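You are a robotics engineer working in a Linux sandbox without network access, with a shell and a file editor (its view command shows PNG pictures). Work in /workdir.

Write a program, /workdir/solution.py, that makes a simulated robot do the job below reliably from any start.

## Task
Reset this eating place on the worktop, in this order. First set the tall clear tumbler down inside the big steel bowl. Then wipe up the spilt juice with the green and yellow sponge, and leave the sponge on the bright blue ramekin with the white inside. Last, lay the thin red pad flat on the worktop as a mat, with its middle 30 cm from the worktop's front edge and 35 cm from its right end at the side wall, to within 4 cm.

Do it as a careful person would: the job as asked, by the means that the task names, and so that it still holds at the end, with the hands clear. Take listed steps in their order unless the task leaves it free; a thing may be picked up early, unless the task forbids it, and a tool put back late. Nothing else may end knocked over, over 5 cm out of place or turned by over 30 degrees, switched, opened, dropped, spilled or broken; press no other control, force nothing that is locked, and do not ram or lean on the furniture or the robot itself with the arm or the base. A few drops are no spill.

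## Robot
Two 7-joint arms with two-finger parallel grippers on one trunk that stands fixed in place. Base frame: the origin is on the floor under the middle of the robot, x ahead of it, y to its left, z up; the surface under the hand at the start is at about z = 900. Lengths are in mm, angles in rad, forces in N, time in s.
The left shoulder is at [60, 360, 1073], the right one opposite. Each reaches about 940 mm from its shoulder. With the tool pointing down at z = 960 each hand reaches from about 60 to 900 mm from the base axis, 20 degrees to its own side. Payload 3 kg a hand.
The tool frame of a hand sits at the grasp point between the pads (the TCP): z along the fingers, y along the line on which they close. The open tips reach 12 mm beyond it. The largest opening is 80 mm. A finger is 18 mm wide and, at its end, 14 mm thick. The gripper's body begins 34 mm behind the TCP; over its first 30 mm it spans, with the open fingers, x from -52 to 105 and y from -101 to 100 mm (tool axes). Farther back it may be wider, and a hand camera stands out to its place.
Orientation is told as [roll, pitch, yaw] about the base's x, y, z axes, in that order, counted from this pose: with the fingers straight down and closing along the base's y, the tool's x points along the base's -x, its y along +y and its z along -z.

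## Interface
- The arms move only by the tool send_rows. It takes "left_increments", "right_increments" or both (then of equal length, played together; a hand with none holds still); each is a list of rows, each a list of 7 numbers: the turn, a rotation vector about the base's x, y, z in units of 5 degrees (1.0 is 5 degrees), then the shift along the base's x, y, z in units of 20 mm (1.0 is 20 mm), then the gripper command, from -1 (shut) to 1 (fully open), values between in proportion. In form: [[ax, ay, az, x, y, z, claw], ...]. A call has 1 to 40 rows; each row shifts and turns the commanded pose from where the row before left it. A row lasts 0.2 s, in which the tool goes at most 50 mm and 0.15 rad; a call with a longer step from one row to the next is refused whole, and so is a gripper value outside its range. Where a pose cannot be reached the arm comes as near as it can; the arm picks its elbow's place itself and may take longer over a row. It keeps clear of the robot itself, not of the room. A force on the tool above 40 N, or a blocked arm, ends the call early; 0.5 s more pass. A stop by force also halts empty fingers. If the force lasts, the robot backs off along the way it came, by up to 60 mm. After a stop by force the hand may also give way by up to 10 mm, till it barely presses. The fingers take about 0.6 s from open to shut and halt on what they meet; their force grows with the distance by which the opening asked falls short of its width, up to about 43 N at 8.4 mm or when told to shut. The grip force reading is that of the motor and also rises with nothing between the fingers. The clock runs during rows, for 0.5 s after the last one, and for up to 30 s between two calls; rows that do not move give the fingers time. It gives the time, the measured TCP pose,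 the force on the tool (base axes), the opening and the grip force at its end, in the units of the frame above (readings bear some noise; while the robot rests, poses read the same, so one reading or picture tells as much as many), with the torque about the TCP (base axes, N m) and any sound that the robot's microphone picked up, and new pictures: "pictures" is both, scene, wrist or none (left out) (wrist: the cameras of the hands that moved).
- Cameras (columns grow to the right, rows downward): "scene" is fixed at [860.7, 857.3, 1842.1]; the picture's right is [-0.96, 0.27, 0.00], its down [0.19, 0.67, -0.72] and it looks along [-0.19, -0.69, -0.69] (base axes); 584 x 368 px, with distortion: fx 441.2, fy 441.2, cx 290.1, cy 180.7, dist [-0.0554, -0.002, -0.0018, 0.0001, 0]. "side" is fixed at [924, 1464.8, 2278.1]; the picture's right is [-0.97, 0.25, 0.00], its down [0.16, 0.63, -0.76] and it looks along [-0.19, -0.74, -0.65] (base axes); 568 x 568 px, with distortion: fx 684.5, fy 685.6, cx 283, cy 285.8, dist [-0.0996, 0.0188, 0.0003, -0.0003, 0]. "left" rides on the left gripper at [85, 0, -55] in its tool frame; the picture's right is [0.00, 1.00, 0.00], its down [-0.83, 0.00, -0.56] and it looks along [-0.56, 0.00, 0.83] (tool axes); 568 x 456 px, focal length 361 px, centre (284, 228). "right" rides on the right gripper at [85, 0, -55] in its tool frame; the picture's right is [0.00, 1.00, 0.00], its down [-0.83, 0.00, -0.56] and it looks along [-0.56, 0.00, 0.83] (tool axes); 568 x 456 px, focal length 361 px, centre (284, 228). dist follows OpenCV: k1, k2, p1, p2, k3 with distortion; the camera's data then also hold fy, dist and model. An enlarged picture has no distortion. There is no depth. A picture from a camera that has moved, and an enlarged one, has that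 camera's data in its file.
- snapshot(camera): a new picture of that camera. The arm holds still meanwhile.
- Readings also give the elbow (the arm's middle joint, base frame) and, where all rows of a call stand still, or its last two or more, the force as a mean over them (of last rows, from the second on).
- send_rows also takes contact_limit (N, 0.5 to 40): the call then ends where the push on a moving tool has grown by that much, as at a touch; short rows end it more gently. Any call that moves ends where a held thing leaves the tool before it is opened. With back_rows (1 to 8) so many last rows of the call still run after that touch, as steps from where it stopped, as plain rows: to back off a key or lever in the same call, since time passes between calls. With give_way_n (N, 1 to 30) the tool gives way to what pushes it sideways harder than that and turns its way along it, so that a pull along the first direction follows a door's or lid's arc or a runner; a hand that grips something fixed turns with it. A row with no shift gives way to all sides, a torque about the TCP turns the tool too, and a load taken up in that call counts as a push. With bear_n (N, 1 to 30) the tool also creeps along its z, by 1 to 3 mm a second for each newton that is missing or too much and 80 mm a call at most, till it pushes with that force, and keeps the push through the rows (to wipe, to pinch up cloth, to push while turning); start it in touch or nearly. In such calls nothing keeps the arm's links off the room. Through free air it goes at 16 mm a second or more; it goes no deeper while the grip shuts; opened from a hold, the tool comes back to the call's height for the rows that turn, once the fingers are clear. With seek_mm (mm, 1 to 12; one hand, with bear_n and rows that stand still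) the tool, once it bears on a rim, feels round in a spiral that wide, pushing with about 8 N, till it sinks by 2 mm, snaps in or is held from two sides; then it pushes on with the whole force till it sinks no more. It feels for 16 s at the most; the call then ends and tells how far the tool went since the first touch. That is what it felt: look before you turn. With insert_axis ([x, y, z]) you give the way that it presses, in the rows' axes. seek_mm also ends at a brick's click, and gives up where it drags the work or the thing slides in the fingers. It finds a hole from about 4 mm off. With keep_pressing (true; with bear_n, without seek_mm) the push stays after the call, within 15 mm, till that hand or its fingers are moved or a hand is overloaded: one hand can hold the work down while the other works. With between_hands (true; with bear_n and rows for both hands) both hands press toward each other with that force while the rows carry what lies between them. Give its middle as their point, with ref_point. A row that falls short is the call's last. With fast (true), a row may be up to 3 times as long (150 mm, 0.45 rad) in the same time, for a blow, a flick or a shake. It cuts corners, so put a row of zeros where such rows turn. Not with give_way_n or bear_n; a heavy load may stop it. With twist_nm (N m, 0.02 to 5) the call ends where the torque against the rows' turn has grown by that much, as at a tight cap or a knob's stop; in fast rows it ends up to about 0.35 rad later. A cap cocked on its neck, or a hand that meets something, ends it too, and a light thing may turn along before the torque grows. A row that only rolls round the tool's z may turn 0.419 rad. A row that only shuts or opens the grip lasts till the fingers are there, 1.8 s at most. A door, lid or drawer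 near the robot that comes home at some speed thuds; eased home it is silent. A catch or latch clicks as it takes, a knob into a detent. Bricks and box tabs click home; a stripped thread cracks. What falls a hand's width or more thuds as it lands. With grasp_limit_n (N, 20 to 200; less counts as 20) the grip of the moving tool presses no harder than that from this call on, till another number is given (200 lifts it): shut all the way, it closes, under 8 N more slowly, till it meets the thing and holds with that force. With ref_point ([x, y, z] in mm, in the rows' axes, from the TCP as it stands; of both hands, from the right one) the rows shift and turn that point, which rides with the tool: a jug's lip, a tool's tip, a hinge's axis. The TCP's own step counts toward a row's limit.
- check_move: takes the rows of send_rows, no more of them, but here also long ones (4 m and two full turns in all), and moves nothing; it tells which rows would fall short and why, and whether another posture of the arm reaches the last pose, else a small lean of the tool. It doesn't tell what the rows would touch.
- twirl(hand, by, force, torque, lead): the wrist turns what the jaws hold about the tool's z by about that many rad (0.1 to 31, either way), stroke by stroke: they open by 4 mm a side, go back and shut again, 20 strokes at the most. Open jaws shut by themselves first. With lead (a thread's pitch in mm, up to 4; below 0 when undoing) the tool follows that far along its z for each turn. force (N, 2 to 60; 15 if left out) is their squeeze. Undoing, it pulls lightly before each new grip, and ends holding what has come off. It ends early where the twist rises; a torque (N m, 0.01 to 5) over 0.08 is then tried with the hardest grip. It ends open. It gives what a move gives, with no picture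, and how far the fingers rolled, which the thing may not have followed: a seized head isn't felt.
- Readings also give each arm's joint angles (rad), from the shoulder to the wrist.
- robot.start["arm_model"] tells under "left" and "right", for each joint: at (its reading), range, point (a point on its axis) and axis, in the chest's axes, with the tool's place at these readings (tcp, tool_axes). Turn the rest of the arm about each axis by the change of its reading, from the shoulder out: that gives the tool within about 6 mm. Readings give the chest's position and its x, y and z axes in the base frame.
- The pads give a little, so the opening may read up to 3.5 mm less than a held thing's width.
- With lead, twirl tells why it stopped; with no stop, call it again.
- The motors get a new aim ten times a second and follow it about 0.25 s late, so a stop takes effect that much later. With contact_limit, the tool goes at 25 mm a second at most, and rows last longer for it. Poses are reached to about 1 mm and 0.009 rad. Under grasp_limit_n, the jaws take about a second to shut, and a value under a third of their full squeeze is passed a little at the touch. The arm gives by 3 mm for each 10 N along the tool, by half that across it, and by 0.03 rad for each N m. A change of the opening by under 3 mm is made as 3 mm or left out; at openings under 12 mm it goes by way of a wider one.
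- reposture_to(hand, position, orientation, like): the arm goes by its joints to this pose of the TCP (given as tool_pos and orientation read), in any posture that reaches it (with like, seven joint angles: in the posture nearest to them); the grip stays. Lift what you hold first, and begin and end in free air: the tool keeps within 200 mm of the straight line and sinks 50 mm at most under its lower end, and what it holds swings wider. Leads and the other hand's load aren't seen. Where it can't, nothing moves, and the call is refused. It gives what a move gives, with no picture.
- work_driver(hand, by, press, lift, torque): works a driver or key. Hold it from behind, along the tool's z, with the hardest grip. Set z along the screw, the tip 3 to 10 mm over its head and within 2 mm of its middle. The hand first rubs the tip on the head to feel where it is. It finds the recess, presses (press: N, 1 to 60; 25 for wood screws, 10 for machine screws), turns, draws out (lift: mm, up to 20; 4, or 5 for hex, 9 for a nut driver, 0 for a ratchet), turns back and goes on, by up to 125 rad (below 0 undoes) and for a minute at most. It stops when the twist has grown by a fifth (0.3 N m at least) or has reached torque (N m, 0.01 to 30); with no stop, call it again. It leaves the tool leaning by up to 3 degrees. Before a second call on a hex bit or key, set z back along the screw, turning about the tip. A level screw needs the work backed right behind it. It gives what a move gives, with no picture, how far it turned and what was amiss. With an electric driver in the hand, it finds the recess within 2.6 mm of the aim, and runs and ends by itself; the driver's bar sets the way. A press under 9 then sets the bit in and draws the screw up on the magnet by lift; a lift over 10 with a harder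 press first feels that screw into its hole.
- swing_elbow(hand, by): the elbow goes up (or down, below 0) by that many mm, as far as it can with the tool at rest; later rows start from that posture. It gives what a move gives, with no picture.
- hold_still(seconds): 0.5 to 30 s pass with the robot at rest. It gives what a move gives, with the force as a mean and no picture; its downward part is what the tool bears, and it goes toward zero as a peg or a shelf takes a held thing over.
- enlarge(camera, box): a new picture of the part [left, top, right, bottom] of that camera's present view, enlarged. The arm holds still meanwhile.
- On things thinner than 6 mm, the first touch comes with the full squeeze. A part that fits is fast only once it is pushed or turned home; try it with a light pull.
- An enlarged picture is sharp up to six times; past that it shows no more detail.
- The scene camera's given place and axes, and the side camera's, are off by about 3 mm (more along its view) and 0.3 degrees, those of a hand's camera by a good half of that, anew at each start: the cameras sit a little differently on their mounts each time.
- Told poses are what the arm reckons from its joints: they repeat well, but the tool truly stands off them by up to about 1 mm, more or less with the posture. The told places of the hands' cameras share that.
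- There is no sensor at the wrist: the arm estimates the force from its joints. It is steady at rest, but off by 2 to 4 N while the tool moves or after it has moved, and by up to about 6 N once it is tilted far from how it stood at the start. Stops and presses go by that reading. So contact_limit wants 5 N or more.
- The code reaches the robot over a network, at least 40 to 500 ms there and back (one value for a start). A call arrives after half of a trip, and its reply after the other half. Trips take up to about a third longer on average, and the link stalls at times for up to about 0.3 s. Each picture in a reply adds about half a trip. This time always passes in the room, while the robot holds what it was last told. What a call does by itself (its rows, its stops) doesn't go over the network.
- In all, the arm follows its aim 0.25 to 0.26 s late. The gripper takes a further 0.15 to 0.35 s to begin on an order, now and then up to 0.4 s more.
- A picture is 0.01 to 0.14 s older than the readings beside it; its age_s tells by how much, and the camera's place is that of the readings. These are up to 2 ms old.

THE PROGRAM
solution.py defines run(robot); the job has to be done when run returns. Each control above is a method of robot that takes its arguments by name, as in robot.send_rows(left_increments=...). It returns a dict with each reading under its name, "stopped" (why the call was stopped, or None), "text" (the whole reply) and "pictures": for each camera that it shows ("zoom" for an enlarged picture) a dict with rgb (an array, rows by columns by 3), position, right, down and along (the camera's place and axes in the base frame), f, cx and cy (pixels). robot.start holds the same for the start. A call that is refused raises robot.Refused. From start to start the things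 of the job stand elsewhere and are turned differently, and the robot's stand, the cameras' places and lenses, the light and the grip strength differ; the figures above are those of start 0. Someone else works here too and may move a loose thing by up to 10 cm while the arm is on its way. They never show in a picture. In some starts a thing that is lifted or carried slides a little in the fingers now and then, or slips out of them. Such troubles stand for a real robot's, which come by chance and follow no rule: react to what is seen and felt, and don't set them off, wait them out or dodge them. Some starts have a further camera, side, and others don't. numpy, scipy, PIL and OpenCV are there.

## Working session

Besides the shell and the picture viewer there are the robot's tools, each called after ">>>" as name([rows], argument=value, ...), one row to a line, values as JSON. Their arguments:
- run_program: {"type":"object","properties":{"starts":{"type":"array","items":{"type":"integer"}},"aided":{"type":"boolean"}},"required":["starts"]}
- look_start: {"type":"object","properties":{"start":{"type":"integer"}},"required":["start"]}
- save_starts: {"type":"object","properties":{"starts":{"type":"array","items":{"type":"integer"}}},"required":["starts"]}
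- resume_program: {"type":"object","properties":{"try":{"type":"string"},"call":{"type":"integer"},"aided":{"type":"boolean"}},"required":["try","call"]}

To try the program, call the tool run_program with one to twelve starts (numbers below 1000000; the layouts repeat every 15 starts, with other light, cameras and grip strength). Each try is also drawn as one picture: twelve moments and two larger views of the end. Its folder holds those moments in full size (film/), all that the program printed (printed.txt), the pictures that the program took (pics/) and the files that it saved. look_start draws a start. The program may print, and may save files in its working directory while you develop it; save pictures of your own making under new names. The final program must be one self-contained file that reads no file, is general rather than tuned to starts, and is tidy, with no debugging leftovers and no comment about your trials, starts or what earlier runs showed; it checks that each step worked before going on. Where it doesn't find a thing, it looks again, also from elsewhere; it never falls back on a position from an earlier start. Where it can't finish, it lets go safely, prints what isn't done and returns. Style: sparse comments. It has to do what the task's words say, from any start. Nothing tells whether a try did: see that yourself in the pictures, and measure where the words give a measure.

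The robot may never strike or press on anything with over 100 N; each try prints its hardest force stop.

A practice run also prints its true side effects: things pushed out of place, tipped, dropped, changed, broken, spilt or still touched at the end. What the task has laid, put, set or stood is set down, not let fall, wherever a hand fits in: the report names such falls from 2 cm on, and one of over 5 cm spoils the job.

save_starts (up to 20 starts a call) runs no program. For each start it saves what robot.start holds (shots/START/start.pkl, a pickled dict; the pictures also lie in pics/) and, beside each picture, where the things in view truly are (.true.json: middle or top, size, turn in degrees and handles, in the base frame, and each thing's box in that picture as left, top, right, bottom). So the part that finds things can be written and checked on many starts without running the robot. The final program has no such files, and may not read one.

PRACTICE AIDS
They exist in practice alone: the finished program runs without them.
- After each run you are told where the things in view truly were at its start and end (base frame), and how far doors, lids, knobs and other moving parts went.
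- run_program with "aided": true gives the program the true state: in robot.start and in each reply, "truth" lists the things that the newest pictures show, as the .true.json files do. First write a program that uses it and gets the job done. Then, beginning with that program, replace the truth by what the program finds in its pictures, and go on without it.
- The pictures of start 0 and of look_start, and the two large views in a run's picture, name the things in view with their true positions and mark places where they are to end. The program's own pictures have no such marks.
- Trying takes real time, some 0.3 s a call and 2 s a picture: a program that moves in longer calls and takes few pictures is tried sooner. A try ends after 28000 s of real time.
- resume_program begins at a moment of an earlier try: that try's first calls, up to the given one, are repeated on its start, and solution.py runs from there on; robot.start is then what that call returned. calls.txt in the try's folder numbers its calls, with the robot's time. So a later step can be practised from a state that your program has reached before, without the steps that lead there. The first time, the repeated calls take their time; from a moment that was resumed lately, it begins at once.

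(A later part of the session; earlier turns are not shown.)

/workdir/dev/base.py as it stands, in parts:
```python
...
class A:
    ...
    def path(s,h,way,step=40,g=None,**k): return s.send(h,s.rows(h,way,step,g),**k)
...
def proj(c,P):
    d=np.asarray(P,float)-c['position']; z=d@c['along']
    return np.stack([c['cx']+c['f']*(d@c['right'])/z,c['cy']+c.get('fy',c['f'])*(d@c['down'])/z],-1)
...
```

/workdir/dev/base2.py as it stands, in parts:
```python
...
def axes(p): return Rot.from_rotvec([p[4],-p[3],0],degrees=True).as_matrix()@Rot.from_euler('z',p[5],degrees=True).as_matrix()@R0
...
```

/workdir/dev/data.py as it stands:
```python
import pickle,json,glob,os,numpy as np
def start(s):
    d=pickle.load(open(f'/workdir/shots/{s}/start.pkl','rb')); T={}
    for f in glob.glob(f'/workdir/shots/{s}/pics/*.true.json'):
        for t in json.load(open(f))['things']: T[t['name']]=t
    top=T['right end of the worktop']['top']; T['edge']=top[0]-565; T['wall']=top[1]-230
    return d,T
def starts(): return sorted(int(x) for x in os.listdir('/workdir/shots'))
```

View /workdir/dev/a.png

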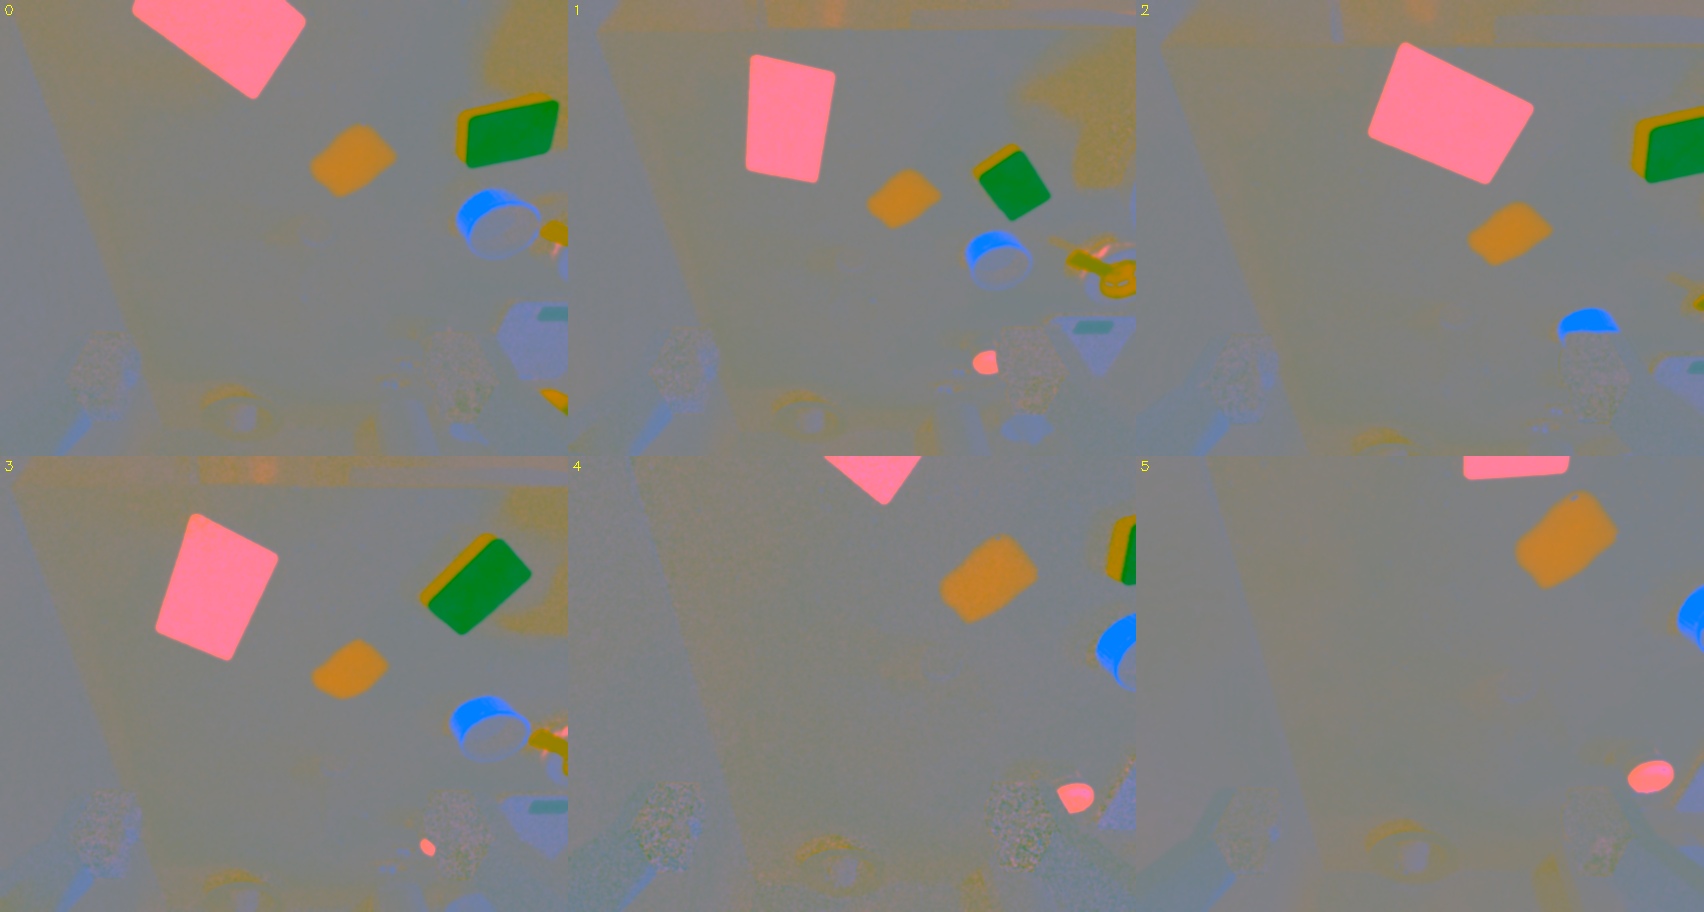

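```bash
cd /workdir; cat > dev/p0_head.py <<'E'
"""Reset an eating place: tumbler into the bowl, wipe the juice, sponge onto the ramekin, pad to its place.

Lengths are in mm, angles in degrees. A hand's pose is [x, y, z, lean_x, lean_y, yaw]: the lean is the
level direction in which the fingers point, times their angle from straight down.
"""
from functools import cached_property
from itertools import product
from typing import NamedTuple

import cv2
import numpy as np
from scipy import ndimage, optimize
from scipy.spatial.transform import Rotation

TOP = 900.0
MAT_FROM_FRONT, MAT_FROM_WALL = 300.0, 350.0

# Round things, as radii at heights over the foot.
TUMBLER = np.array([[27.0, 0], [34.5, 118]])
RAMEKIN = np.array([[42.0, 0], [44.5, 46]])
BOWL = np.array([[48.0, 0], [72, 20], [92, 50], [105, 85], [110.5, 106]])
BOWL_FLOOR = 4.0
SPONGE = np.array([90.0, 60, 32])
PAD = np.array([150.0, 100, 9])


class Unfinished(Exception):
    pass


class Slab(NamedTuple):
    """A box that lies level: its middle, the bearing of its length, its size and the height of its foot."""
    xy: np.ndarray
    yaw: float
    size: np.ndarray
    foot: float = TOP

    def local(self, points):
        d = np.asarray(points)[..., :2] - self.xy
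        return np.stack([d @ unit(self.yaw), d @ unit(self.yaw + 90)], -1)

    def corners(self):
        signs = np.array([[1, 1], [1, -1], [-1, -1], [-1, 1]])
        return self.xy + signs * self.size[:2] / 2 @ np.array([unit(self.yaw), unit(self.yaw + 90)])


def unit(angle):
    return np.stack([np.cos(np.radians(angle)), np.sin(np.radians(angle))], -1)


def bearing(v):
    return np.degrees(np.arctan2(v[..., 1], v[..., 0]))


def length(v):
    return np.linalg.norm(v, axis=-1)


def at_height(xy, z):
    xy = np.asarray(xy, float)
    return np.concatenate([xy, np.broadcast_to(z, xy.shape[:-1])[..., None]], -1)


def grid(low, high, step):
    xs, ys = (np.arange(a, b + step / 2, step) for a, b in zip(low, high))
    return np.stack(np.meshgrid(xs, ys, indexing="ij"), -1)

E
cat > dev/p1_see.py <<'E'

# ---------------------------------------------------------------- seeing

class View:
    """A picture with its camera. Colours are log ratios to green, counted from the worktop's colour."""

    def __init__(self, picture, white=None, fingers=None):
        self.place = np.array(picture["position"], float)
        self.axes = np.array([picture[k] for k in ("right", "down", "along")], float)
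        self.focal = np.array([picture["f"], picture.get("fy", picture["f"])])
        self.centre = np.array([picture["cx"], picture["cy"]])
        rgb = np.ascontiguousarray(picture["rgb"])
        self.shape = rgb.shape[:2]
        if picture.get("dist") is not None:
            lens = np.diag([*self.focal, 1.0])
            lens[:2, 2] = self.centre
            rgb = cv2.undistort(rgb, lens, np.array(picture["dist"], float))
        log = np.log(cv2.GaussianBlur(rgb.astype(np.float32), (0, 0), 0.9) + 10)
        self.light = np.log(cv2.GaussianBlur(rgb.mean(2, dtype=np.float32), (0, 0), 0.9) + 25)
        colour = log[..., ::2] - log[..., 1:2]
        if white is None:
            white = np.median(colour[self.light > np.median(self.light)], axis=0)
        self.white = white
        self.warm, self.cold = np.moveaxis(colour - white, 2, 0)
        self.free = np.ones(self.shape, np.float32)
        for solid in fingers or ():
            cv2.fillConvexPoly(self.free, cv2.convexHull(self.pixels(solid).round().astype(np.int32)), 0)

    def pixels(self, points):
        d = (points - self.place) @ self.axes.T
        return self.centre + self.focal * d[..., :2] / np.maximum(d[..., 2:], 1)

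    def on_plane(self, pixels, z):
        ray = at_height((pixels - self.centre) / self.focal, 1.0) @ self.axes
        return self.place[:2] + ray[..., :2] * (z - self.place[2]) / np.minimum(ray[..., 2:], -0.01)

    def sample(self, image, pixels):
        flat = pixels.reshape(-1, pixels.shape[-2], 2).astype(np.float32)
        image = image.astype(np.float32, copy=False)
        parts = [cv2.remap(image, flat[i:i + 30000], None, cv2.INTER_LINEAR) for i in range(0, len(flat), 30000)]
        return np.concatenate(parts).reshape(pixels.shape[:-1] + image.shape[2:])

    def sees(self, points):
        return self.sample(self.free, self.pixels(points)) > 0.99

    def blobs(self, mask, least=40):
        labels, count = ndimage.label(ndimage.binary_opening(mask) & (self.free > 0))
        found = [np.argwhere(labels == k + 1)[:, ::-1] for k in np.flatnonzero(np.bincount(labels.ravel())[1:] >= least)]
        return sorted(found, key=len, reverse=True)

    @cached_property
    def red(self):
        return (self.warm > 0.42) & (self.cold > -0.15)

    @cached_property
    def green(self):
        return (self.warm < -0.18) & (self.cold < 0.02)

    @cached_property
    def yellow(self):
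        return (self.cold < -0.38) & (self.warm > -0.18)

    @cached_property
    def blue(self):
        return self.cold - self.warm > 0.45

    @cached_property
    def juice(self):
        return (self.warm > 0.1) & (self.warm < 0.35) & (self.cold < -0.12) & (self.cold > -0.45)

    @cached_property
    def edges(self):
        """The direction of the brightness slope as a doubled angle, so that faint edges count as strong ones do."""
        gx, gy = (cv2.Sobel(self.light, cv2.CV_32F, *order) for order in ((1, 0), (0, 1)))
        power = gx * gx + gy * gy
        field = np.dstack([gx * gx - gy * gy, 2 * gx * gy])
        return field * (self.free / (power + 2 * np.median(power) + 1e-5))[..., None]


def outline(view, xy, profile, foot, count):
    """Points on the rim, foot and sides of round things standing at xy, and their directions."""
    (r0, _), (r1, height) = profile[0], profile[-1]
    angles = np.arange(count) * 360 / count
    ring = np.broadcast_to(unit(angles), (len(xy), count, 2))
    round_about = np.broadcast_to(at_height(unit(angles + 90), 0.0), (len(xy), count, 3))
    middle = xy[:, None]
    parts = {"rim": (at_height(middle + r1 * ring, foot + height), round_about),
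             "foot": (at_height(middle + r0 * ring, foot + 2), round_about)}
    to_camera = view.place[:2] - xy
    cone = r0 + (r1 - r0) * (view.place[2] - foot) / height
    spread = np.degrees(np.arccos(np.minimum(cone / np.maximum(length(to_camera), 1), 1)))
    out = unit(bearing(to_camera)[:, None] + spread[:, None] * np.resize([1, -1], count))
    up = np.linspace(0.1, 0.95, count)
    parts["side"] = (at_height(middle + (r0 + (r1 - r0) * up)[:, None] * out, foot + height * up),
                     at_height((r1 - r0) / height * out, 1.0))
    return parts, spread > 25


def edge_match(view, field, points, directions):
    pixels = view.pixels(points)
    along = view.pixels(points + directions) - pixels
    du, dv = np.moveaxis(along / np.maximum(length(along), 1e-6)[..., None], -1, 0)
    seen = view.sample(field, pixels)
    return seen[..., 0] * (dv * dv - du * du) - seen[..., 1] * 2 * du * dv


def search(score, low, high, step, keep=6):
    """The best place in a box by score(places, blur), coarse to fine, and its score."""
    places = grid(low, high, step)
    coarse = score(places.reshape(-1, 2), 2.0).reshape(places.shape[:2])
    peaks = coarse == ndimage.maximum_filter(coarse, 7)
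    best, best_score = None, -np.inf
    for xy in places[peaks][np.argsort(-coarse[peaks])[:keep]]:
        for span, fine in ((1.5 * step, step / 4), (step / 3, step / 12)):
            near = grid(xy - span, xy + span, fine).reshape(-1, 2)
            scores = score(near, 1.0)
            xy = near[scores.argmax()]
        if scores.max() > best_score:
            best, best_score = xy, scores.max()
    return best, best_score


def find_tumbler(view, low, high, foot=TOP, step=4.0):
    fields = {blur: cv2.GaussianBlur(view.edges, (0, 0), blur) for blur in (1.0, 2.0)}
    solid = (np.hypot(view.warm, view.cold) > 0.3) * view.free

    def score(xy, blur):
        parts, has_sides = outline(view, xy, TUMBLER, foot, int(72 / blur))
        match = {name: edge_match(view, fields[blur], *part).mean(1) for name, part in parts.items()}
        side = np.where(has_sides, match["side"], match["rim"])
        coloured = view.sample(solid, view.pixels(parts["foot"][0])).mean(1)
        each = np.array([match["rim"], match["foot"], side])
        return (each.mean(0) + each.min(0)) / 2 - coloured / 2

    return search(score, low, high, step)


def find_bowl(view, low, high):
    fields = {blur: cv2.GaussianBlur(view.edges, (0, 0), blur) for blur in (1.0, 2.0)}
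    steel = ((view.cold > 0.04) & (np.abs(view.warm) < 0.15)) * view.free
    radius, height = BOWL[-1]
    angles = np.arange(0, 360, 4)

    def score(xy, blur):
        rim, inside = (at_height(xy[:, None] + r * unit(angles), TOP + height - 2) for r in (radius - 1, radius - 20))
        match = edge_match(view, fields[blur], rim, at_height(unit(angles + 90), 0.0)).mean(1)
        return match * (0.5 + 0.5 * view.sample(steel, view.pixels(inside)).mean(1))

    return search(score, low, high, 4.0)


def find_ramekin(view):
    """The ramekin, by the blue outside that faces the camera and the pale mouth over it."""
    radius, height = RAMEKIN[-1]
    blue = view.blue * view.free
    field = cv2.GaussianBlur(view.edges, (0, 0), 1.0)

    def score(xy, blur):
        soft = cv2.GaussianBlur(blue, (0, 0), 2 * blur)
        to_camera = bearing(view.place[:2] - xy)[:, None]
        out = unit(to_camera + np.tile(np.linspace(-55, 55, 12), 4))
        wall = at_height(xy[:, None] + (radius - 1) * out, TOP + np.repeat([8, 18, 28, 38], 12))
        ring = unit(np.arange(0, 360, 10))
        mouth = at_height(xy[:, None] + (radius - 9) * ring, TOP + height)
        apron = at_height(xy[:, None] + (radius + 6) * out[:, :12], TOP)
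        wall, mouth, apron = (view.sample(soft, view.pixels(p)).mean(1) for p in (wall, mouth, apron))
        rim = edge_match(view, field, *outline(view, xy, RAMEKIN, TOP, 48)[0]["rim"]).mean(1)
        return (wall - mouth - apron + rim) / 2

    found = []
    for blob in view.blobs(view.blue)[:3]:
        guess = np.median(view.on_plane(blob, TOP + height / 2), axis=0)
        found.append(search(score, guess - 70, guess + 70, 4.0, keep=2))
    return max(found, key=lambda f: f[1], default=(None, 0.0))


def fit_rectangle(view, blob, z):
    points = view.on_plane(blob, z).astype(np.float32)
    middle, size, yaw = cv2.minAreaRect(points)
    if size[0] < size[1]:
        size, yaw = size[::-1], yaw + 90
    return np.array(middle), yaw, np.array(size)


def find_pad(view):
    for blob in view.blobs(view.red, 200):
        xy, yaw, size = fit_rectangle(view, blob, TOP + PAD[2] - 2)
        pad = Slab(xy, yaw, PAD)
        if np.abs(size - PAD[:2]).max() < 14 and view.sees(at_height(pad.corners(), TOP + PAD[2])).sum() >= 3:
            return pad
    return None


def find_spill(view, low, high):
    """The worktop's points that juice covers, within a box."""
    places = grid(low, high, 2.0)
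    pixels = view.pixels(at_height(places, TOP))
    fringe = ndimage.binary_dilation(view.red | view.yellow | view.green, iterations=5)
    wet = view.sample(view.juice * view.free * ~fringe, pixels) > 0.5
    labels, count = ndimage.label(ndimage.binary_opening(wet, np.ones((2, 2))))
    return [places[labels == k + 1] for k in np.argsort(-np.bincount(labels.ravel())[1:])]


def straight_line(view, xs, ys, rank):
    """The best line y = c + slope * x on the worktop's plane, by rank(brightness across, a row for each x)."""
    best = None
    for slope in np.tan(np.radians(np.arange(-6, 6.1, 0.5))):
        yield slope
E
cat > dev/t_see.py <<'E'
import sys,time; sys.path.insert(0,'/workdir/dev')
exec(open('/workdir/dev/p0_head.py').read()+open('/workdir/dev/p1_see.py').read())
from data import *
np.set_printoptions(suppress=True,precision=1,linewidth=220)
for s in starts():
    d,T=start(s); R=View(d['pictures']['right']); L=View(d['pictures']['left']); S=View(d['pictures']['scene'])
    tr=lambda n:np.array(T[n]['centre'][:2])
    t=time.time(); g,gs=find_tumbler(R,[450,-560],[1100,100]); t=time.time()-t
    b,bs=find_bowl(L,[400,-100],[800,450]); b2,bs2=find_bowl(S,[400,-100],[800,450])
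    out=f"{s:2d} tumb {g-tr('cut glass tumbler')} {gs:.2f} {t:.1f}s bowlL {b-tr('steel mixing bowl')} {bs:.2f} bowlS {b2-tr('steel mixing bowl')} {bs2:.2f}"
    for v in(R,L,S):
        r,rs=find_ramekin(v); out+=f" ram {None if r is None else r-tr('ramekin')} {rs:.2f}"
    p=find_pad(R); out+=f" pad {None if p is None else (p.xy-tr('scouring pad'))} {'' if p is None else round((p.yaw-T['scouring pad']['yaw']+90)%180-90)}"
    print(out)
E
python3 dev/t_see.py
```

```text
 0 tumb [-1.3  1.3] 0.47 0.8s bowlL [-1.  2.] 0.21 bowlS [0.3 1. ] 0.65 ram [-0.9  0.5] 0.76 ram [ 0.9 -1.9] 0.59 ram [-2.   2.8] 0.36 pad [-1.1  1.1] 0
 1 tumb [-1.  -1.3] 0.62 0.6s bowlL [-6.3 -1.3] 0.33 bowlS [-2.  -5.3] 0.56 ram [-1.4  0.1] 0.68 ram [2.4 0. ] 0.52 ram [-2.2 -2.5] 0.49 pad [-2.4 -1.7] 0
 2 tumb [ 0.7 -4. ] 0.51 0.6s bowlL [5. 4.] 0.75 bowlS [-3.3 -2.7] 0.74 ram [-1.4  0.1] 0.64 ram [ 5.4 -0.1] 0.73 ram [-7.2  0.3] 0.34 pad [-2.8 -4. ] -1
 3 tumb [-1.7  0.3] 0.43 0.7s bowlL [ 2.7 -1.7] 0.37 bowlS [ -0.7 -12. ] 0.76 ram [0.4 2.5] 0.64 ram [ 3.3 -3.9] 0.76 ram [ 1.4 -9.1] 0.51 pad [-2.6  2.3] 0
 4 tumb [-0.7 -1.3] 0.59 0.5s bowlL [-2.3  0.3] 0.82 bowlS [-4.7 -2. ] 0.72 ram [-1.1 -0.2] 0.60 ram [-1.2 -0.1] 0.67 ram [-4.3  2.8] 0.59 pad [ 1.4 -2.7] 0
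 5 tumb [-2.3  4.7] 0.55 0.5s bowlL [-0.3 -0. ] 0.77 bowlS [-6.  -4.7] 0.61 ram [-2.6  4.9] 0.72 ram [2.2 1. ] 0.70 ram [-4.4 -2.8] 0.57 pad [-1.4  2.6] 0
 6 tumb [-0.3 -4. ] 0.51 0.6s bowlL [ 1.7 -1. ] 0.49 bowlS [0. 3.] 0.72 ram [ 1.3 -3.3] 0.72 ram [2.4 0.6] 0.71 ram [-3.6  4.9] 0.59 pad [ 0.3 -3.4] 0
 7 tumb [1.  1.3] 0.49 0.6s bowlL [-0.7 -1. ] 0.71 bowlS [  2.3 -10.3] 0.72 ram [0.6 2.1] 0.79 ram [ 0.3 -1. ] 0.64 ram [ 3.4 -6.7] 0.55 pad [-0.2 -0. ] 0
 8 tumb [ 0.3 -0.7] 0.52 0.6s bowlL [-0.7 -1. ] 0.60 bowlS [-2.  -3.3] 0.70 ram [ 1.2 -0.5] 0.68 ram [ 1.9 -1.6] 0.58 ram [-4.8 -2.5] 0.35 pad [ 0.  -0.7] 0
 9 tumb [ 0.7 -2. ] 0.48 0.5s bowlL [ 0.3 -1. ] 0.17 bowlS [-6.7  2. ] 0.66 ram [0.6 0.2] 0.75 ram [0.5 0.4] 0.55 ram [-6.   4.1] 0.52 pad [-2.3 -3. ] 0
10 tumb [-1.3 -0.7] 0.61 0.6s bowlL [-2.7  1.3] 0.74 bowlS [-4.3 -2. ] 0.72 ram [1.  1.5] 0.61 ram [-0.5  0.9] 0.69 ram [-2.9 -2. ] 0.38 pad [-0.1  1.9] 0
11 tumb [-4.3 -1. ] 0.58 0.7s bowlL [-1.3 -0.3] 0.76 bowlS [  1.3 -10.3] 0.80 ram [-2.7 -2.6] 0.73 ram [-0.6  0.3] 0.70 ram [ 1.1 -8.8] 0.54 pad [-4.1 -0.6] 0
12 tumb [-3.7 -6.7] 0.54 0.5s bowlL [ 0.3 -1. ] 0.52 bowlS [-0.3 -5. ] 0.72 ram [-0.5 -6.7] 0.50 ram [3.5 0.5] 0.66 ram [-1.9  1.2] 0.36 pad None 
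13 tumb [1.7 0.3] 0.55 0.6s bowlL [-0.7 -2.3] 0.57 bowlS [-4.3  1.3] 0.70 ram [-19.3  -8.9] 0.22 ram [ 2. -1.] 0.66 ram [-5.   4.1] 0.52 pad [-1.7 -0.6] 1
14 tumb [0.3 0.7] 0.53 0.5s bowlL [1.  1.7] 0.61 bowlS [-6.  -5.3] 0.79 ram [1.4 1.4] 0.74 ram [ 1.  -2.5] 0.77 ram [-6.3 -3.3] 0.57 pad [-0.7  0.9] 0
15 tumb [ 0.  -1.7] 0.50 0.6s bowlL [-0.3 -1.3] 0.35 bowlS [ -2.  -10.3] 0.72 ram [0.8 0.7] 0.73 ram [ 0.6 -1. ] 0.63 ram None 0.00 pad [-2.6 -1.4] 0
16 tumb [2.3 2.7] 0.51 0.6s bowlL [1.  3.3] 0.72 bowlS [3.7 4.7] 0.71 ram [4.2 4.7] 0.70 ram [3.1 4.1] 0.62 ram [1.8 9.8] 0.41 pad None 
17 tumb [-1.7 -0.7] 0.59 0.6s bowlL [ 0.3 -0.3] 0.38 bowlS [3.3 2.7] 0.73 ram [-1.2 -1.9] 0.69 ram [ 0.6 -0.4] 0.60 ram [1.9 7.3] 0.39 pad [-3. -1.] 0
18 tumb [-2.  2.] 0.55 0.5s bowlL [-4.   2.3] 0.36 bowlS [ 0.3 -6.7] 0.77 ram [-1.8  3.6] 0.77 ram [3.5 2.1] 0.71 ram [ 0.9 -4.8] 0.59 pad [-1.1  2.4] 0
19 tumb [ 1.7 -1.7] 0.52 0.6s bowlL [-1.3  1. ] 0.64 bowlS [ 7.7 -5.3] 0.77 ram [ 2.9 -0.5] 0.71 ram [2.5 0.3] 0.69 ram [ 5.6 -2.5] 0.48 pad [ 1.2 -1.3] 0
20 tumb [-4.  -3.3] 0.53 0.6s bowlL [2.3 0.3] 0.40 bowlS [ 6.  -5.3] 0.72 ram [-3.3 -2.2] 0.72 ram [ 2.9 -4.6] 0.71 ram [ 6.8 -3.8] 0.58 pad None 
21 tumb [ 3. -1.] 0.52 0.6s bowlL [-1.7  0.3] 0.82 bowlS [ 0.7 -2.3] 0.77 ram [3.5 1.5] 0.76 ram [0.4 0.2] 0.77 ram [1.5 0.1] 0.62 pad None 
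22 tumb [3.3 1. ] 0.54 0.6s bowlL [0.7 1.7] 0.71 bowlS [ 2.3 -3.3] 0.78 ram [0.7 3.5] 0.49 ram [5.1 0.3] 0.75 ram [ 3.1 -0.5] 0.57 pad [-0.4 -0.9] 0
23 tumb [-3.3 -1. ] 0.60 0.6s bowlL [0.3 0.3] 0.50 bowlS [-4. -8.] 0.64 ram [-2.1 -0.4] 0.66 ram [ 1.4 -0.1] 0.61 ram [-1.9 -5.9] 0.49 pad None 
24 tumb [ 4. -3.] 0.46 0.6s bowlL [0.7 5. ] 0.79 bowlS [ 0.7 -7.7] 0.82 ram [ 2.9 -0.5] 0.61 ram [ 3.6 -1.4] 0.68 ram [-2.2 -6.4] 0.38 pad None 
25 tumb [-2.7 -0.7] 0.52 0.6s bowlL [-0.3  0.7] 0.79 bowlS [  0.3 -10. ] 0.68 ram [-3.8  3.1] 0.71 ram [1.5 0.6] 0.68 ram [ 3.  -9.2] 0.40 pad [-5.4 -2.3] 0
26 tumb [-6.3 -3. ] 0.53 0.6s bowlL [-1.7  0. ] 0.68 bowlS [ 4.3 -1. ] 0.81 ram [-4.4 -7.3] 0.42 ram [ 1.3 -0. ] 0.73 ram [ 6.7 -0.3] 0.53 pad [-4.8 -1.1] 0
27 tumb [ 2.7 -0.7] 0.49 0.5s bowlL [-5.7 -3. ] 0.42 bowlS [-4.  -6.7] 0.72 ram [1.7 0.5] 0.74 ram [ 2.4 -1.7] 0.61 ram [-0.9 -5.6] 0.61 pad [-0.9 -1.3] 0
28 tumb [-2.   0.7] 0.46 0.5s bowlL [1.3 4.7] 0.83 bowlS [ -8.  -11.3] 0.78 ram [-1.3  0.6] 0.67 ram [ 4.7 -1. ] 0.75 ram [-9.1 -8.2] 0.53 pad [-1.1  1.1] 1
29 tumb [-1.3  1. ] 0.44 0.6s bowlL [-1.   0.7] 0.73 bowlS [ -1.7 -10. ] 0.65 ram [-4.3  3.3] 0.71 ram [-0.4  1. ] 0.74 ram [-1.3 -7.6] 0.52 pad [-7.4  0.4] 0
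30 tumb [-2.3  0.7] 0.59 0.6s bowlL [-0. -3.] 0.53 bowlS [-6.  -8.3] 0.69 ram [-5.7  2. ] 0.45 ram [ 1.3 -0.7] 0.64 ram [-6.6 -7.6] 0.31 pad [-1.8  0.7] 0
31 tumb [-1.  -2.3] 0.50 0.7s bowlL [-3.3 -2. ] 0.48 bowlS [-0.3  1. ] 0.77 ram [-2.9 -0.3] 0.46 ram [-0.4 -0.7] 0.57 ram [1.8 2.3] 0.34 pad None 
32 tumb [-1.7 -0.3] 0.60 0.6s bowlL [-2.7 -1. ] 0.78 bowlS [2.7 1. ] 0.66 ram [-0.5 -0.1] 0.63 ram [ 3.  -2.9] 0.74 ram [3.5 5.2] 0.43 pad [-1.6  0. ] 0
33 tumb [ 1.  -0.3] 0.49 0.5s bowlL [-3. -1.] 0.70 bowlS [-0.   2.7] 0.70 ram [0.2 0.2] 0.72 ram [ 2.5 -2. ] 0.69 ram [-2.9  5.4] 0.55 pad [ 0.3 -0.3] 0
34 tumb [-1.7 -3.7] 0.40 0.6s bowlL [0.  5.3] 0.79 bowlS [3.7 3.3] 0.75 ram [-4.  -3.6] 0.72 ram [2.4 1.1] 0.68 ram [-0.1  8. ] 0.38 pad [-3.8 -3.9] 0
35 tumb [ 1.3 -1. ] 0.50 0.6s bowlL [ 0.7 -1. ] 0.58 bowlS [-4.7 -7.7] 0.76 ram [-0.1  1. ] 0.73 ram [ 2.4 -0.9] 0.74 ram [-3.3 -4.6] 0.59 pad None 
36 tumb [-2.  -0.7] 0.57 0.6s bowlL [-2. -2.] 0.81 bowlS [-6.  -6.7] 0.70 ram [-1.   0.7] 0.76 ram [-0.4 -2.4] 0.71 ram [-8.8 -7.9] 0.62 pad [-1.3 -0.6] 0
37 tumb [0. 0.] 0.46 0.7s bowlL [1. 0.] 0.80 bowlS [-1.   1.7] 0.75 ram [ 0.3 -0.2] 0.64 ram [0.4 0.8] 0.77 ram [-2.   5.1] 0.59 pad [ 0.3 -1.8] 0
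38 tumb [-1.  -1.3] 0.62 0.6s bowlL [-3.3  2. ] 0.48 bowlS [-6.  -8.7] 0.64 ram [-3.1 -0.8] 0.29 ram [-4.5 -1.3] 0.59 ram [ -2.6 -12.6] 0.49 pad None 
39 tumb [-0.7 -1. ] 0.47 0.6s bowlL [-0.7 -0.7] 0.22 bowlS [-6.3 -4.3] 0.62 ram [-0.3 -2.4] 0.70 ram [-0.5  0.9] 0.63 ram [  1.2 -10.9] 0.33 pad [-0.1 -0.7] 0
```

```bash
cd /workdir && ls && ls dev && cat dev/p0_head.py && cat dev/p1_see.py
```

```text
dev
pics
runs
shots
solution.py
start0
a.png
b.png
base.py
base2.py
c.png
data.py
e1.py
e2.py
e3.py
e4.py
p0_head.py
p1_see.py
sheet.py
t_see.py
"""Reset an eating place: tumbler into the bowl, wipe the juice, sponge onto the ramekin, pad to its place.

Lengths are in mm, angles in degrees. A hand's pose is [x, y, z, lean_x, lean_y, yaw]: the lean is the
level direction in which the fingers point, times their angle from straight down.
"""
from functools import cached_property
from itertools import product
from typing import NamedTuple

import cv2
import numpy as np
from scipy import ndimage, optimize
from scipy.spatial.transform import Rotation

TOP = 900.0
MAT_FROM_FRONT, MAT_FROM_WALL = 300.0, 350.0

# Round things, as radii at heights over the foot.
TUMBLER = np.array([[27.0, 0], [34.5, 118]])
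RAMEKIN = np.array([[42.0, 0], [44.5, 46]])
BOWL = np.array([[48.0, 0], [72, 20], [92, 50], [105, 85], [110.5, 106]])
BOWL_FLOOR = 4.0
SPONGE = np.array([90.0, 60, 32])
PAD = np.array([150.0, 100, 9])


class Unfinished(Exception):
    pass


class Slab(NamedTuple):
    """A box that lies level: its middle, the bearing of its length, its size and the height of its foot."""
    xy: np.ndarray
    yaw: float
    size: np.ndarray
    foot: float = TOP

    def local(self, points):
        d = np.asarray(points)[..., :2] - self.xy
        return np.stack([d @ unit(self.yaw), d @ unit(self.yaw + 90)], -1)

    def corners(self):
        signs = np.array([[1, 1], [1, -1], [-1, -1], [-1, 1]])
        return self.xy + signs * self.size[:2] / 2 @ np.array([unit(self.yaw), unit(self.yaw + 90)])


def unit(angle):
    return np.stack([np.cos(np.radians(angle)), np.sin(np.radians(angle))], -1)


def bearing(v):
    return np.degrees(np.arctan2(v[..., 1], v[..., 0]))


def length(v):
    return np.linalg.norm(v, axis=-1)


def at_height(xy, z):
    xy = np.asarray(xy, float)
    return np.concatenate([xy, np.broadcast_to(z, xy.shape[:-1])[..., None]], -1)


def grid(low, high, step):
    xs, ys = (np.arange(a, b + step / 2, step) for a, b in zip(low, high))
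    return np.stack(np.meshgrid(xs, ys, indexing="ij"), -1)


# ---------------------------------------------------------------- seeing

class View:
    """A picture with its camera. Colours are log ratios to green, counted from the worktop's colour."""

    def __init__(self, picture, white=None, fingers=None):
        self.place = np.array(picture["position"], float)
        self.axes = np.array([picture[k] for k in ("right", "down", "along")], float)
        self.focal = np.array([picture["f"], picture.get("fy", picture["f"])])
        self.centre = np.array([picture["cx"], picture["cy"]])
        rgb = np.ascontiguousarray(picture["rgb"])
        self.shape = rgb.shape[:2]
        if picture.get("dist") is not None:
            lens = np.diag([*self.focal, 1.0])
            lens[:2, 2] = self.centre
            rgb = cv2.undistort(rgb, lens, np.array(picture["dist"], float))
        log = np.log(cv2.GaussianBlur(rgb.astype(np.float32), (0, 0), 0.9) + 10)
        self.light = np.log(cv2.GaussianBlur(rgb.mean(2, dtype=np.float32), (0, 0), 0.9) + 25)
        colour = log[..., ::2] - log[..., 1:2]
        if white is None:
            white = np.median(colour[self.light > np.median(self.light)], axis=0)
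        self.white = white
        self.warm, self.cold = np.moveaxis(colour - white, 2, 0)
        self.free = np.ones(self.shape, np.float32)
        for solid in fingers or ():
            cv2.fillConvexPoly(self.free, cv2.convexHull(self.pixels(solid).round().astype(np.int32)), 0)

    def pixels(self, points):
        d = (points - self.place) @ self.axes.T
        return self.centre + self.focal * d[..., :2] / np.maximum(d[..., 2:], 1)

    def on_plane(self, pixels, z):
        ray = at_height((pixels - self.centre) / self.focal, 1.0) @ self.axes
        return self.place[:2] + ray[..., :2] * (z - self.place[2]) / np.minimum(ray[..., 2:], -0.01)

    def sample(self, image, pixels):
        flat = pixels.reshape(-1, pixels.shape[-2], 2).astype(np.float32)
        image = image.astype(np.float32, copy=False)
        parts = [cv2.remap(image, flat[i:i + 30000], None, cv2.INTER_LINEAR) for i in range(0, len(flat), 30000)]
        return np.concatenate(parts).reshape(pixels.shape[:-1] + image.shape[2:])

    def sees(self, points):
        return self.sample(self.free, self.pixels(points)) > 0.99

    def blobs(self, mask, least=40):
        labels, count = ndimage.label(ndimage.binary_opening(mask) & (self.free > 0))
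        found = [np.argwhere(labels == k + 1)[:, ::-1] for k in np.flatnonzero(np.bincount(labels.ravel())[1:] >= least)]
        return sorted(found, key=len, reverse=True)

    @cached_property
    def red(self):
        return (self.warm > 0.42) & (self.cold > -0.15)

    @cached_property
    def green(self):
        return (self.warm < -0.18) & (self.cold < 0.02)

    @cached_property
    def yellow(self):
        return (self.cold < -0.38) & (self.warm > -0.18)

    @cached_property
    def blue(self):
        return self.cold - self.warm > 0.45

    @cached_property
    def juice(self):
        return (self.warm > 0.1) & (self.warm < 0.35) & (self.cold < -0.12) & (self.cold > -0.45)

    @cached_property
    def edges(self):
        """The direction of the brightness slope as a doubled angle, so that faint edges count as strong ones do."""
        gx, gy = (cv2.Sobel(self.light, cv2.CV_32F, *order) for order in ((1, 0), (0, 1)))
        power = gx * gx + gy * gy
        field = np.dstack([gx * gx - gy * gy, 2 * gx * gy])
        return field * (self.free / (power + 2 * np.median(power) + 1e-5))[..., None]


def outline(view, xy, profile, foot, count):
    """Points on the rim, foot and sides of round things standing at xy, and their directions."""
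    (r0, _), (r1, height) = profile[0], profile[-1]
    angles = np.arange(count) * 360 / count
    ring = np.broadcast_to(unit(angles), (len(xy), count, 2))
    round_about = np.broadcast_to(at_height(unit(angles + 90), 0.0), (len(xy), count, 3))
    middle = xy[:, None]
    parts = {"rim": (at_height(middle + r1 * ring, foot + height), round_about),
             "foot": (at_height(middle + r0 * ring, foot + 2), round_about)}
    to_camera = view.place[:2] - xy
    cone = r0 + (r1 - r0) * (view.place[2] - foot) / height
    spread = np.degrees(np.arccos(np.minimum(cone / np.maximum(length(to_camera), 1), 1)))
    out = unit(bearing(to_camera)[:, None] + spread[:, None] * np.resize([1, -1], count))
    up = np.linspace(0.1, 0.95, count)
    parts["side"] = (at_height(middle + (r0 + (r1 - r0) * up)[:, None] * out, foot + height * up),
                     at_height((r1 - r0) / height * out, 1.0))
    return parts, spread > 25


def edge_match(view, field, points, directions):
    pixels = view.pixels(points)
    along = view.pixels(points + directions) - pixels
    du, dv = np.moveaxis(along / np.maximum(length(along), 1e-6)[..., None], -1, 0)
    seen = view.sample(field, pixels)
    return seen[..., 0] * (dv * dv - du * du) - seen[..., 1] * 2 * du * dv


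def search(score, low, high, step, keep=6):
    """The best place in a box by score(places, blur), coarse to fine, and its score."""
    places = grid(low, high, step)
    coarse = score(places.reshape(-1, 2), 2.0).reshape(places.shape[:2])
    peaks = coarse == ndimage.maximum_filter(coarse, 7)
    best, best_score = None, -np.inf
    for xy in places[peaks][np.argsort(-coarse[peaks])[:keep]]:
        for span, fine in ((1.5 * step, step / 4), (step / 3, step / 12)):
            near = grid(xy - span, xy + span, fine).reshape(-1, 2)
            scores = score(near, 1.0)
            xy = near[scores.argmax()]
        if scores.max() > best_score:
            best, best_score = xy, scores.max()
    return best, best_score


def find_tumbler(view, low, high, foot=TOP, step=4.0):
    fields = {blur: cv2.GaussianBlur(view.edges, (0, 0), blur) for blur in (1.0, 2.0)}
    solid = (np.hypot(view.warm, view.cold) > 0.3) * view.free

    def score(xy, blur):
        parts, has_sides = outline(view, xy, TUMBLER, foot, int(72 / blur))
        match = {name: edge_match(view, fields[blur], *part).mean(1) for name, part in parts.items()}
        side = np.where(has_sides, match["side"], match["rim"])
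        coloured = view.sample(solid, view.pixels(parts["foot"][0])).mean(1)
        each = np.array([match["rim"], match["foot"], side])
        return (each.mean(0) + each.min(0)) / 2 - coloured / 2

    return search(score, low, high, step)


def find_bowl(view, low, high):
    fields = {blur: cv2.GaussianBlur(view.edges, (0, 0), blur) for blur in (1.0, 2.0)}
    steel = ((view.cold > 0.04) & (np.abs(view.warm) < 0.15)) * view.free
    radius, height = BOWL[-1]
    angles = np.arange(0, 360, 4)

    def score(xy, blur):
        rim, inside = (at_height(xy[:, None] + r * unit(angles), TOP + height - 2) for r in (radius - 1, radius - 20))
        match = edge_match(view, fields[blur], rim, at_height(unit(angles + 90), 0.0)).mean(1)
        return match * (0.5 + 0.5 * view.sample(steel, view.pixels(inside)).mean(1))

    return search(score, low, high, 4.0)


def find_ramekin(view):
    """The ramekin, by the blue outside that faces the camera and the pale mouth over it."""
    radius, height = RAMEKIN[-1]
    blue = view.blue * view.free
    field = cv2.GaussianBlur(view.edges, (0, 0), 1.0)

    def score(xy, blur):
        soft = cv2.GaussianBlur(blue, (0, 0), 2 * blur)
        to_camera = bearing(view.place[:2] - xy)[:, None]
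        out = unit(to_camera + np.tile(np.linspace(-55, 55, 12), 4))
        wall = at_height(xy[:, None] + (radius - 1) * out, TOP + np.repeat([8, 18, 28, 38], 12))
        ring = unit(np.arange(0, 360, 10))
        mouth = at_height(xy[:, None] + (radius - 9) * ring, TOP + height)
        apron = at_height(xy[:, None] + (radius + 6) * out[:, :12], TOP)
        wall, mouth, apron = (view.sample(soft, view.pixels(p)).mean(1) for p in (wall, mouth, apron))
        rim = edge_match(view, field, *outline(view, xy, RAMEKIN, TOP, 48)[0]["rim"]).mean(1)
        return (wall - mouth - apron + rim) / 2

    found = []
    for blob in view.blobs(view.blue)[:3]:
        guess = np.median(view.on_plane(blob, TOP + height / 2), axis=0)
        found.append(search(score, guess - 70, guess + 70, 4.0, keep=2))
    return max(found, key=lambda f: f[1], default=(None, 0.0))


def fit_rectangle(view, blob, z):
    points = view.on_plane(blob, z).astype(np.float32)
    middle, size, yaw = cv2.minAreaRect(points)
    if size[0] < size[1]:
        size, yaw = size[::-1], yaw + 90
    return np.array(middle), yaw, np.array(size)


def find_pad(view):
    for blob in view.blobs(view.red, 200):
        xy, yaw, size = fit_rectangle(view, blob, TOP + PAD[2] - 2)
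        pad = Slab(xy, yaw, PAD)
        if np.abs(size - PAD[:2]).max() < 14 and view.sees(at_height(pad.corners(), TOP + PAD[2])).sum() >= 3:
            return pad
    return None


def find_spill(view, low, high):
    """The worktop's points that juice covers, within a box."""
    places = grid(low, high, 2.0)
    pixels = view.pixels(at_height(places, TOP))
    fringe = ndimage.binary_dilation(view.red | view.yellow | view.green, iterations=5)
    wet = view.sample(view.juice * view.free * ~fringe, pixels) > 0.5
    labels, count = ndimage.label(ndimage.binary_opening(wet, np.ones((2, 2))))
    return [places[labels == k + 1] for k in np.argsort(-np.bincount(labels.ravel())[1:])]


def straight_line(view, xs, ys, rank):
    """The best line y = c + slope * x on the worktop's plane, by rank(brightness across, a row for each x)."""
    best = None
    for slope in np.tan(np.radians(np.arange(-6, 6.1, 0.5))):
        yield slope
```

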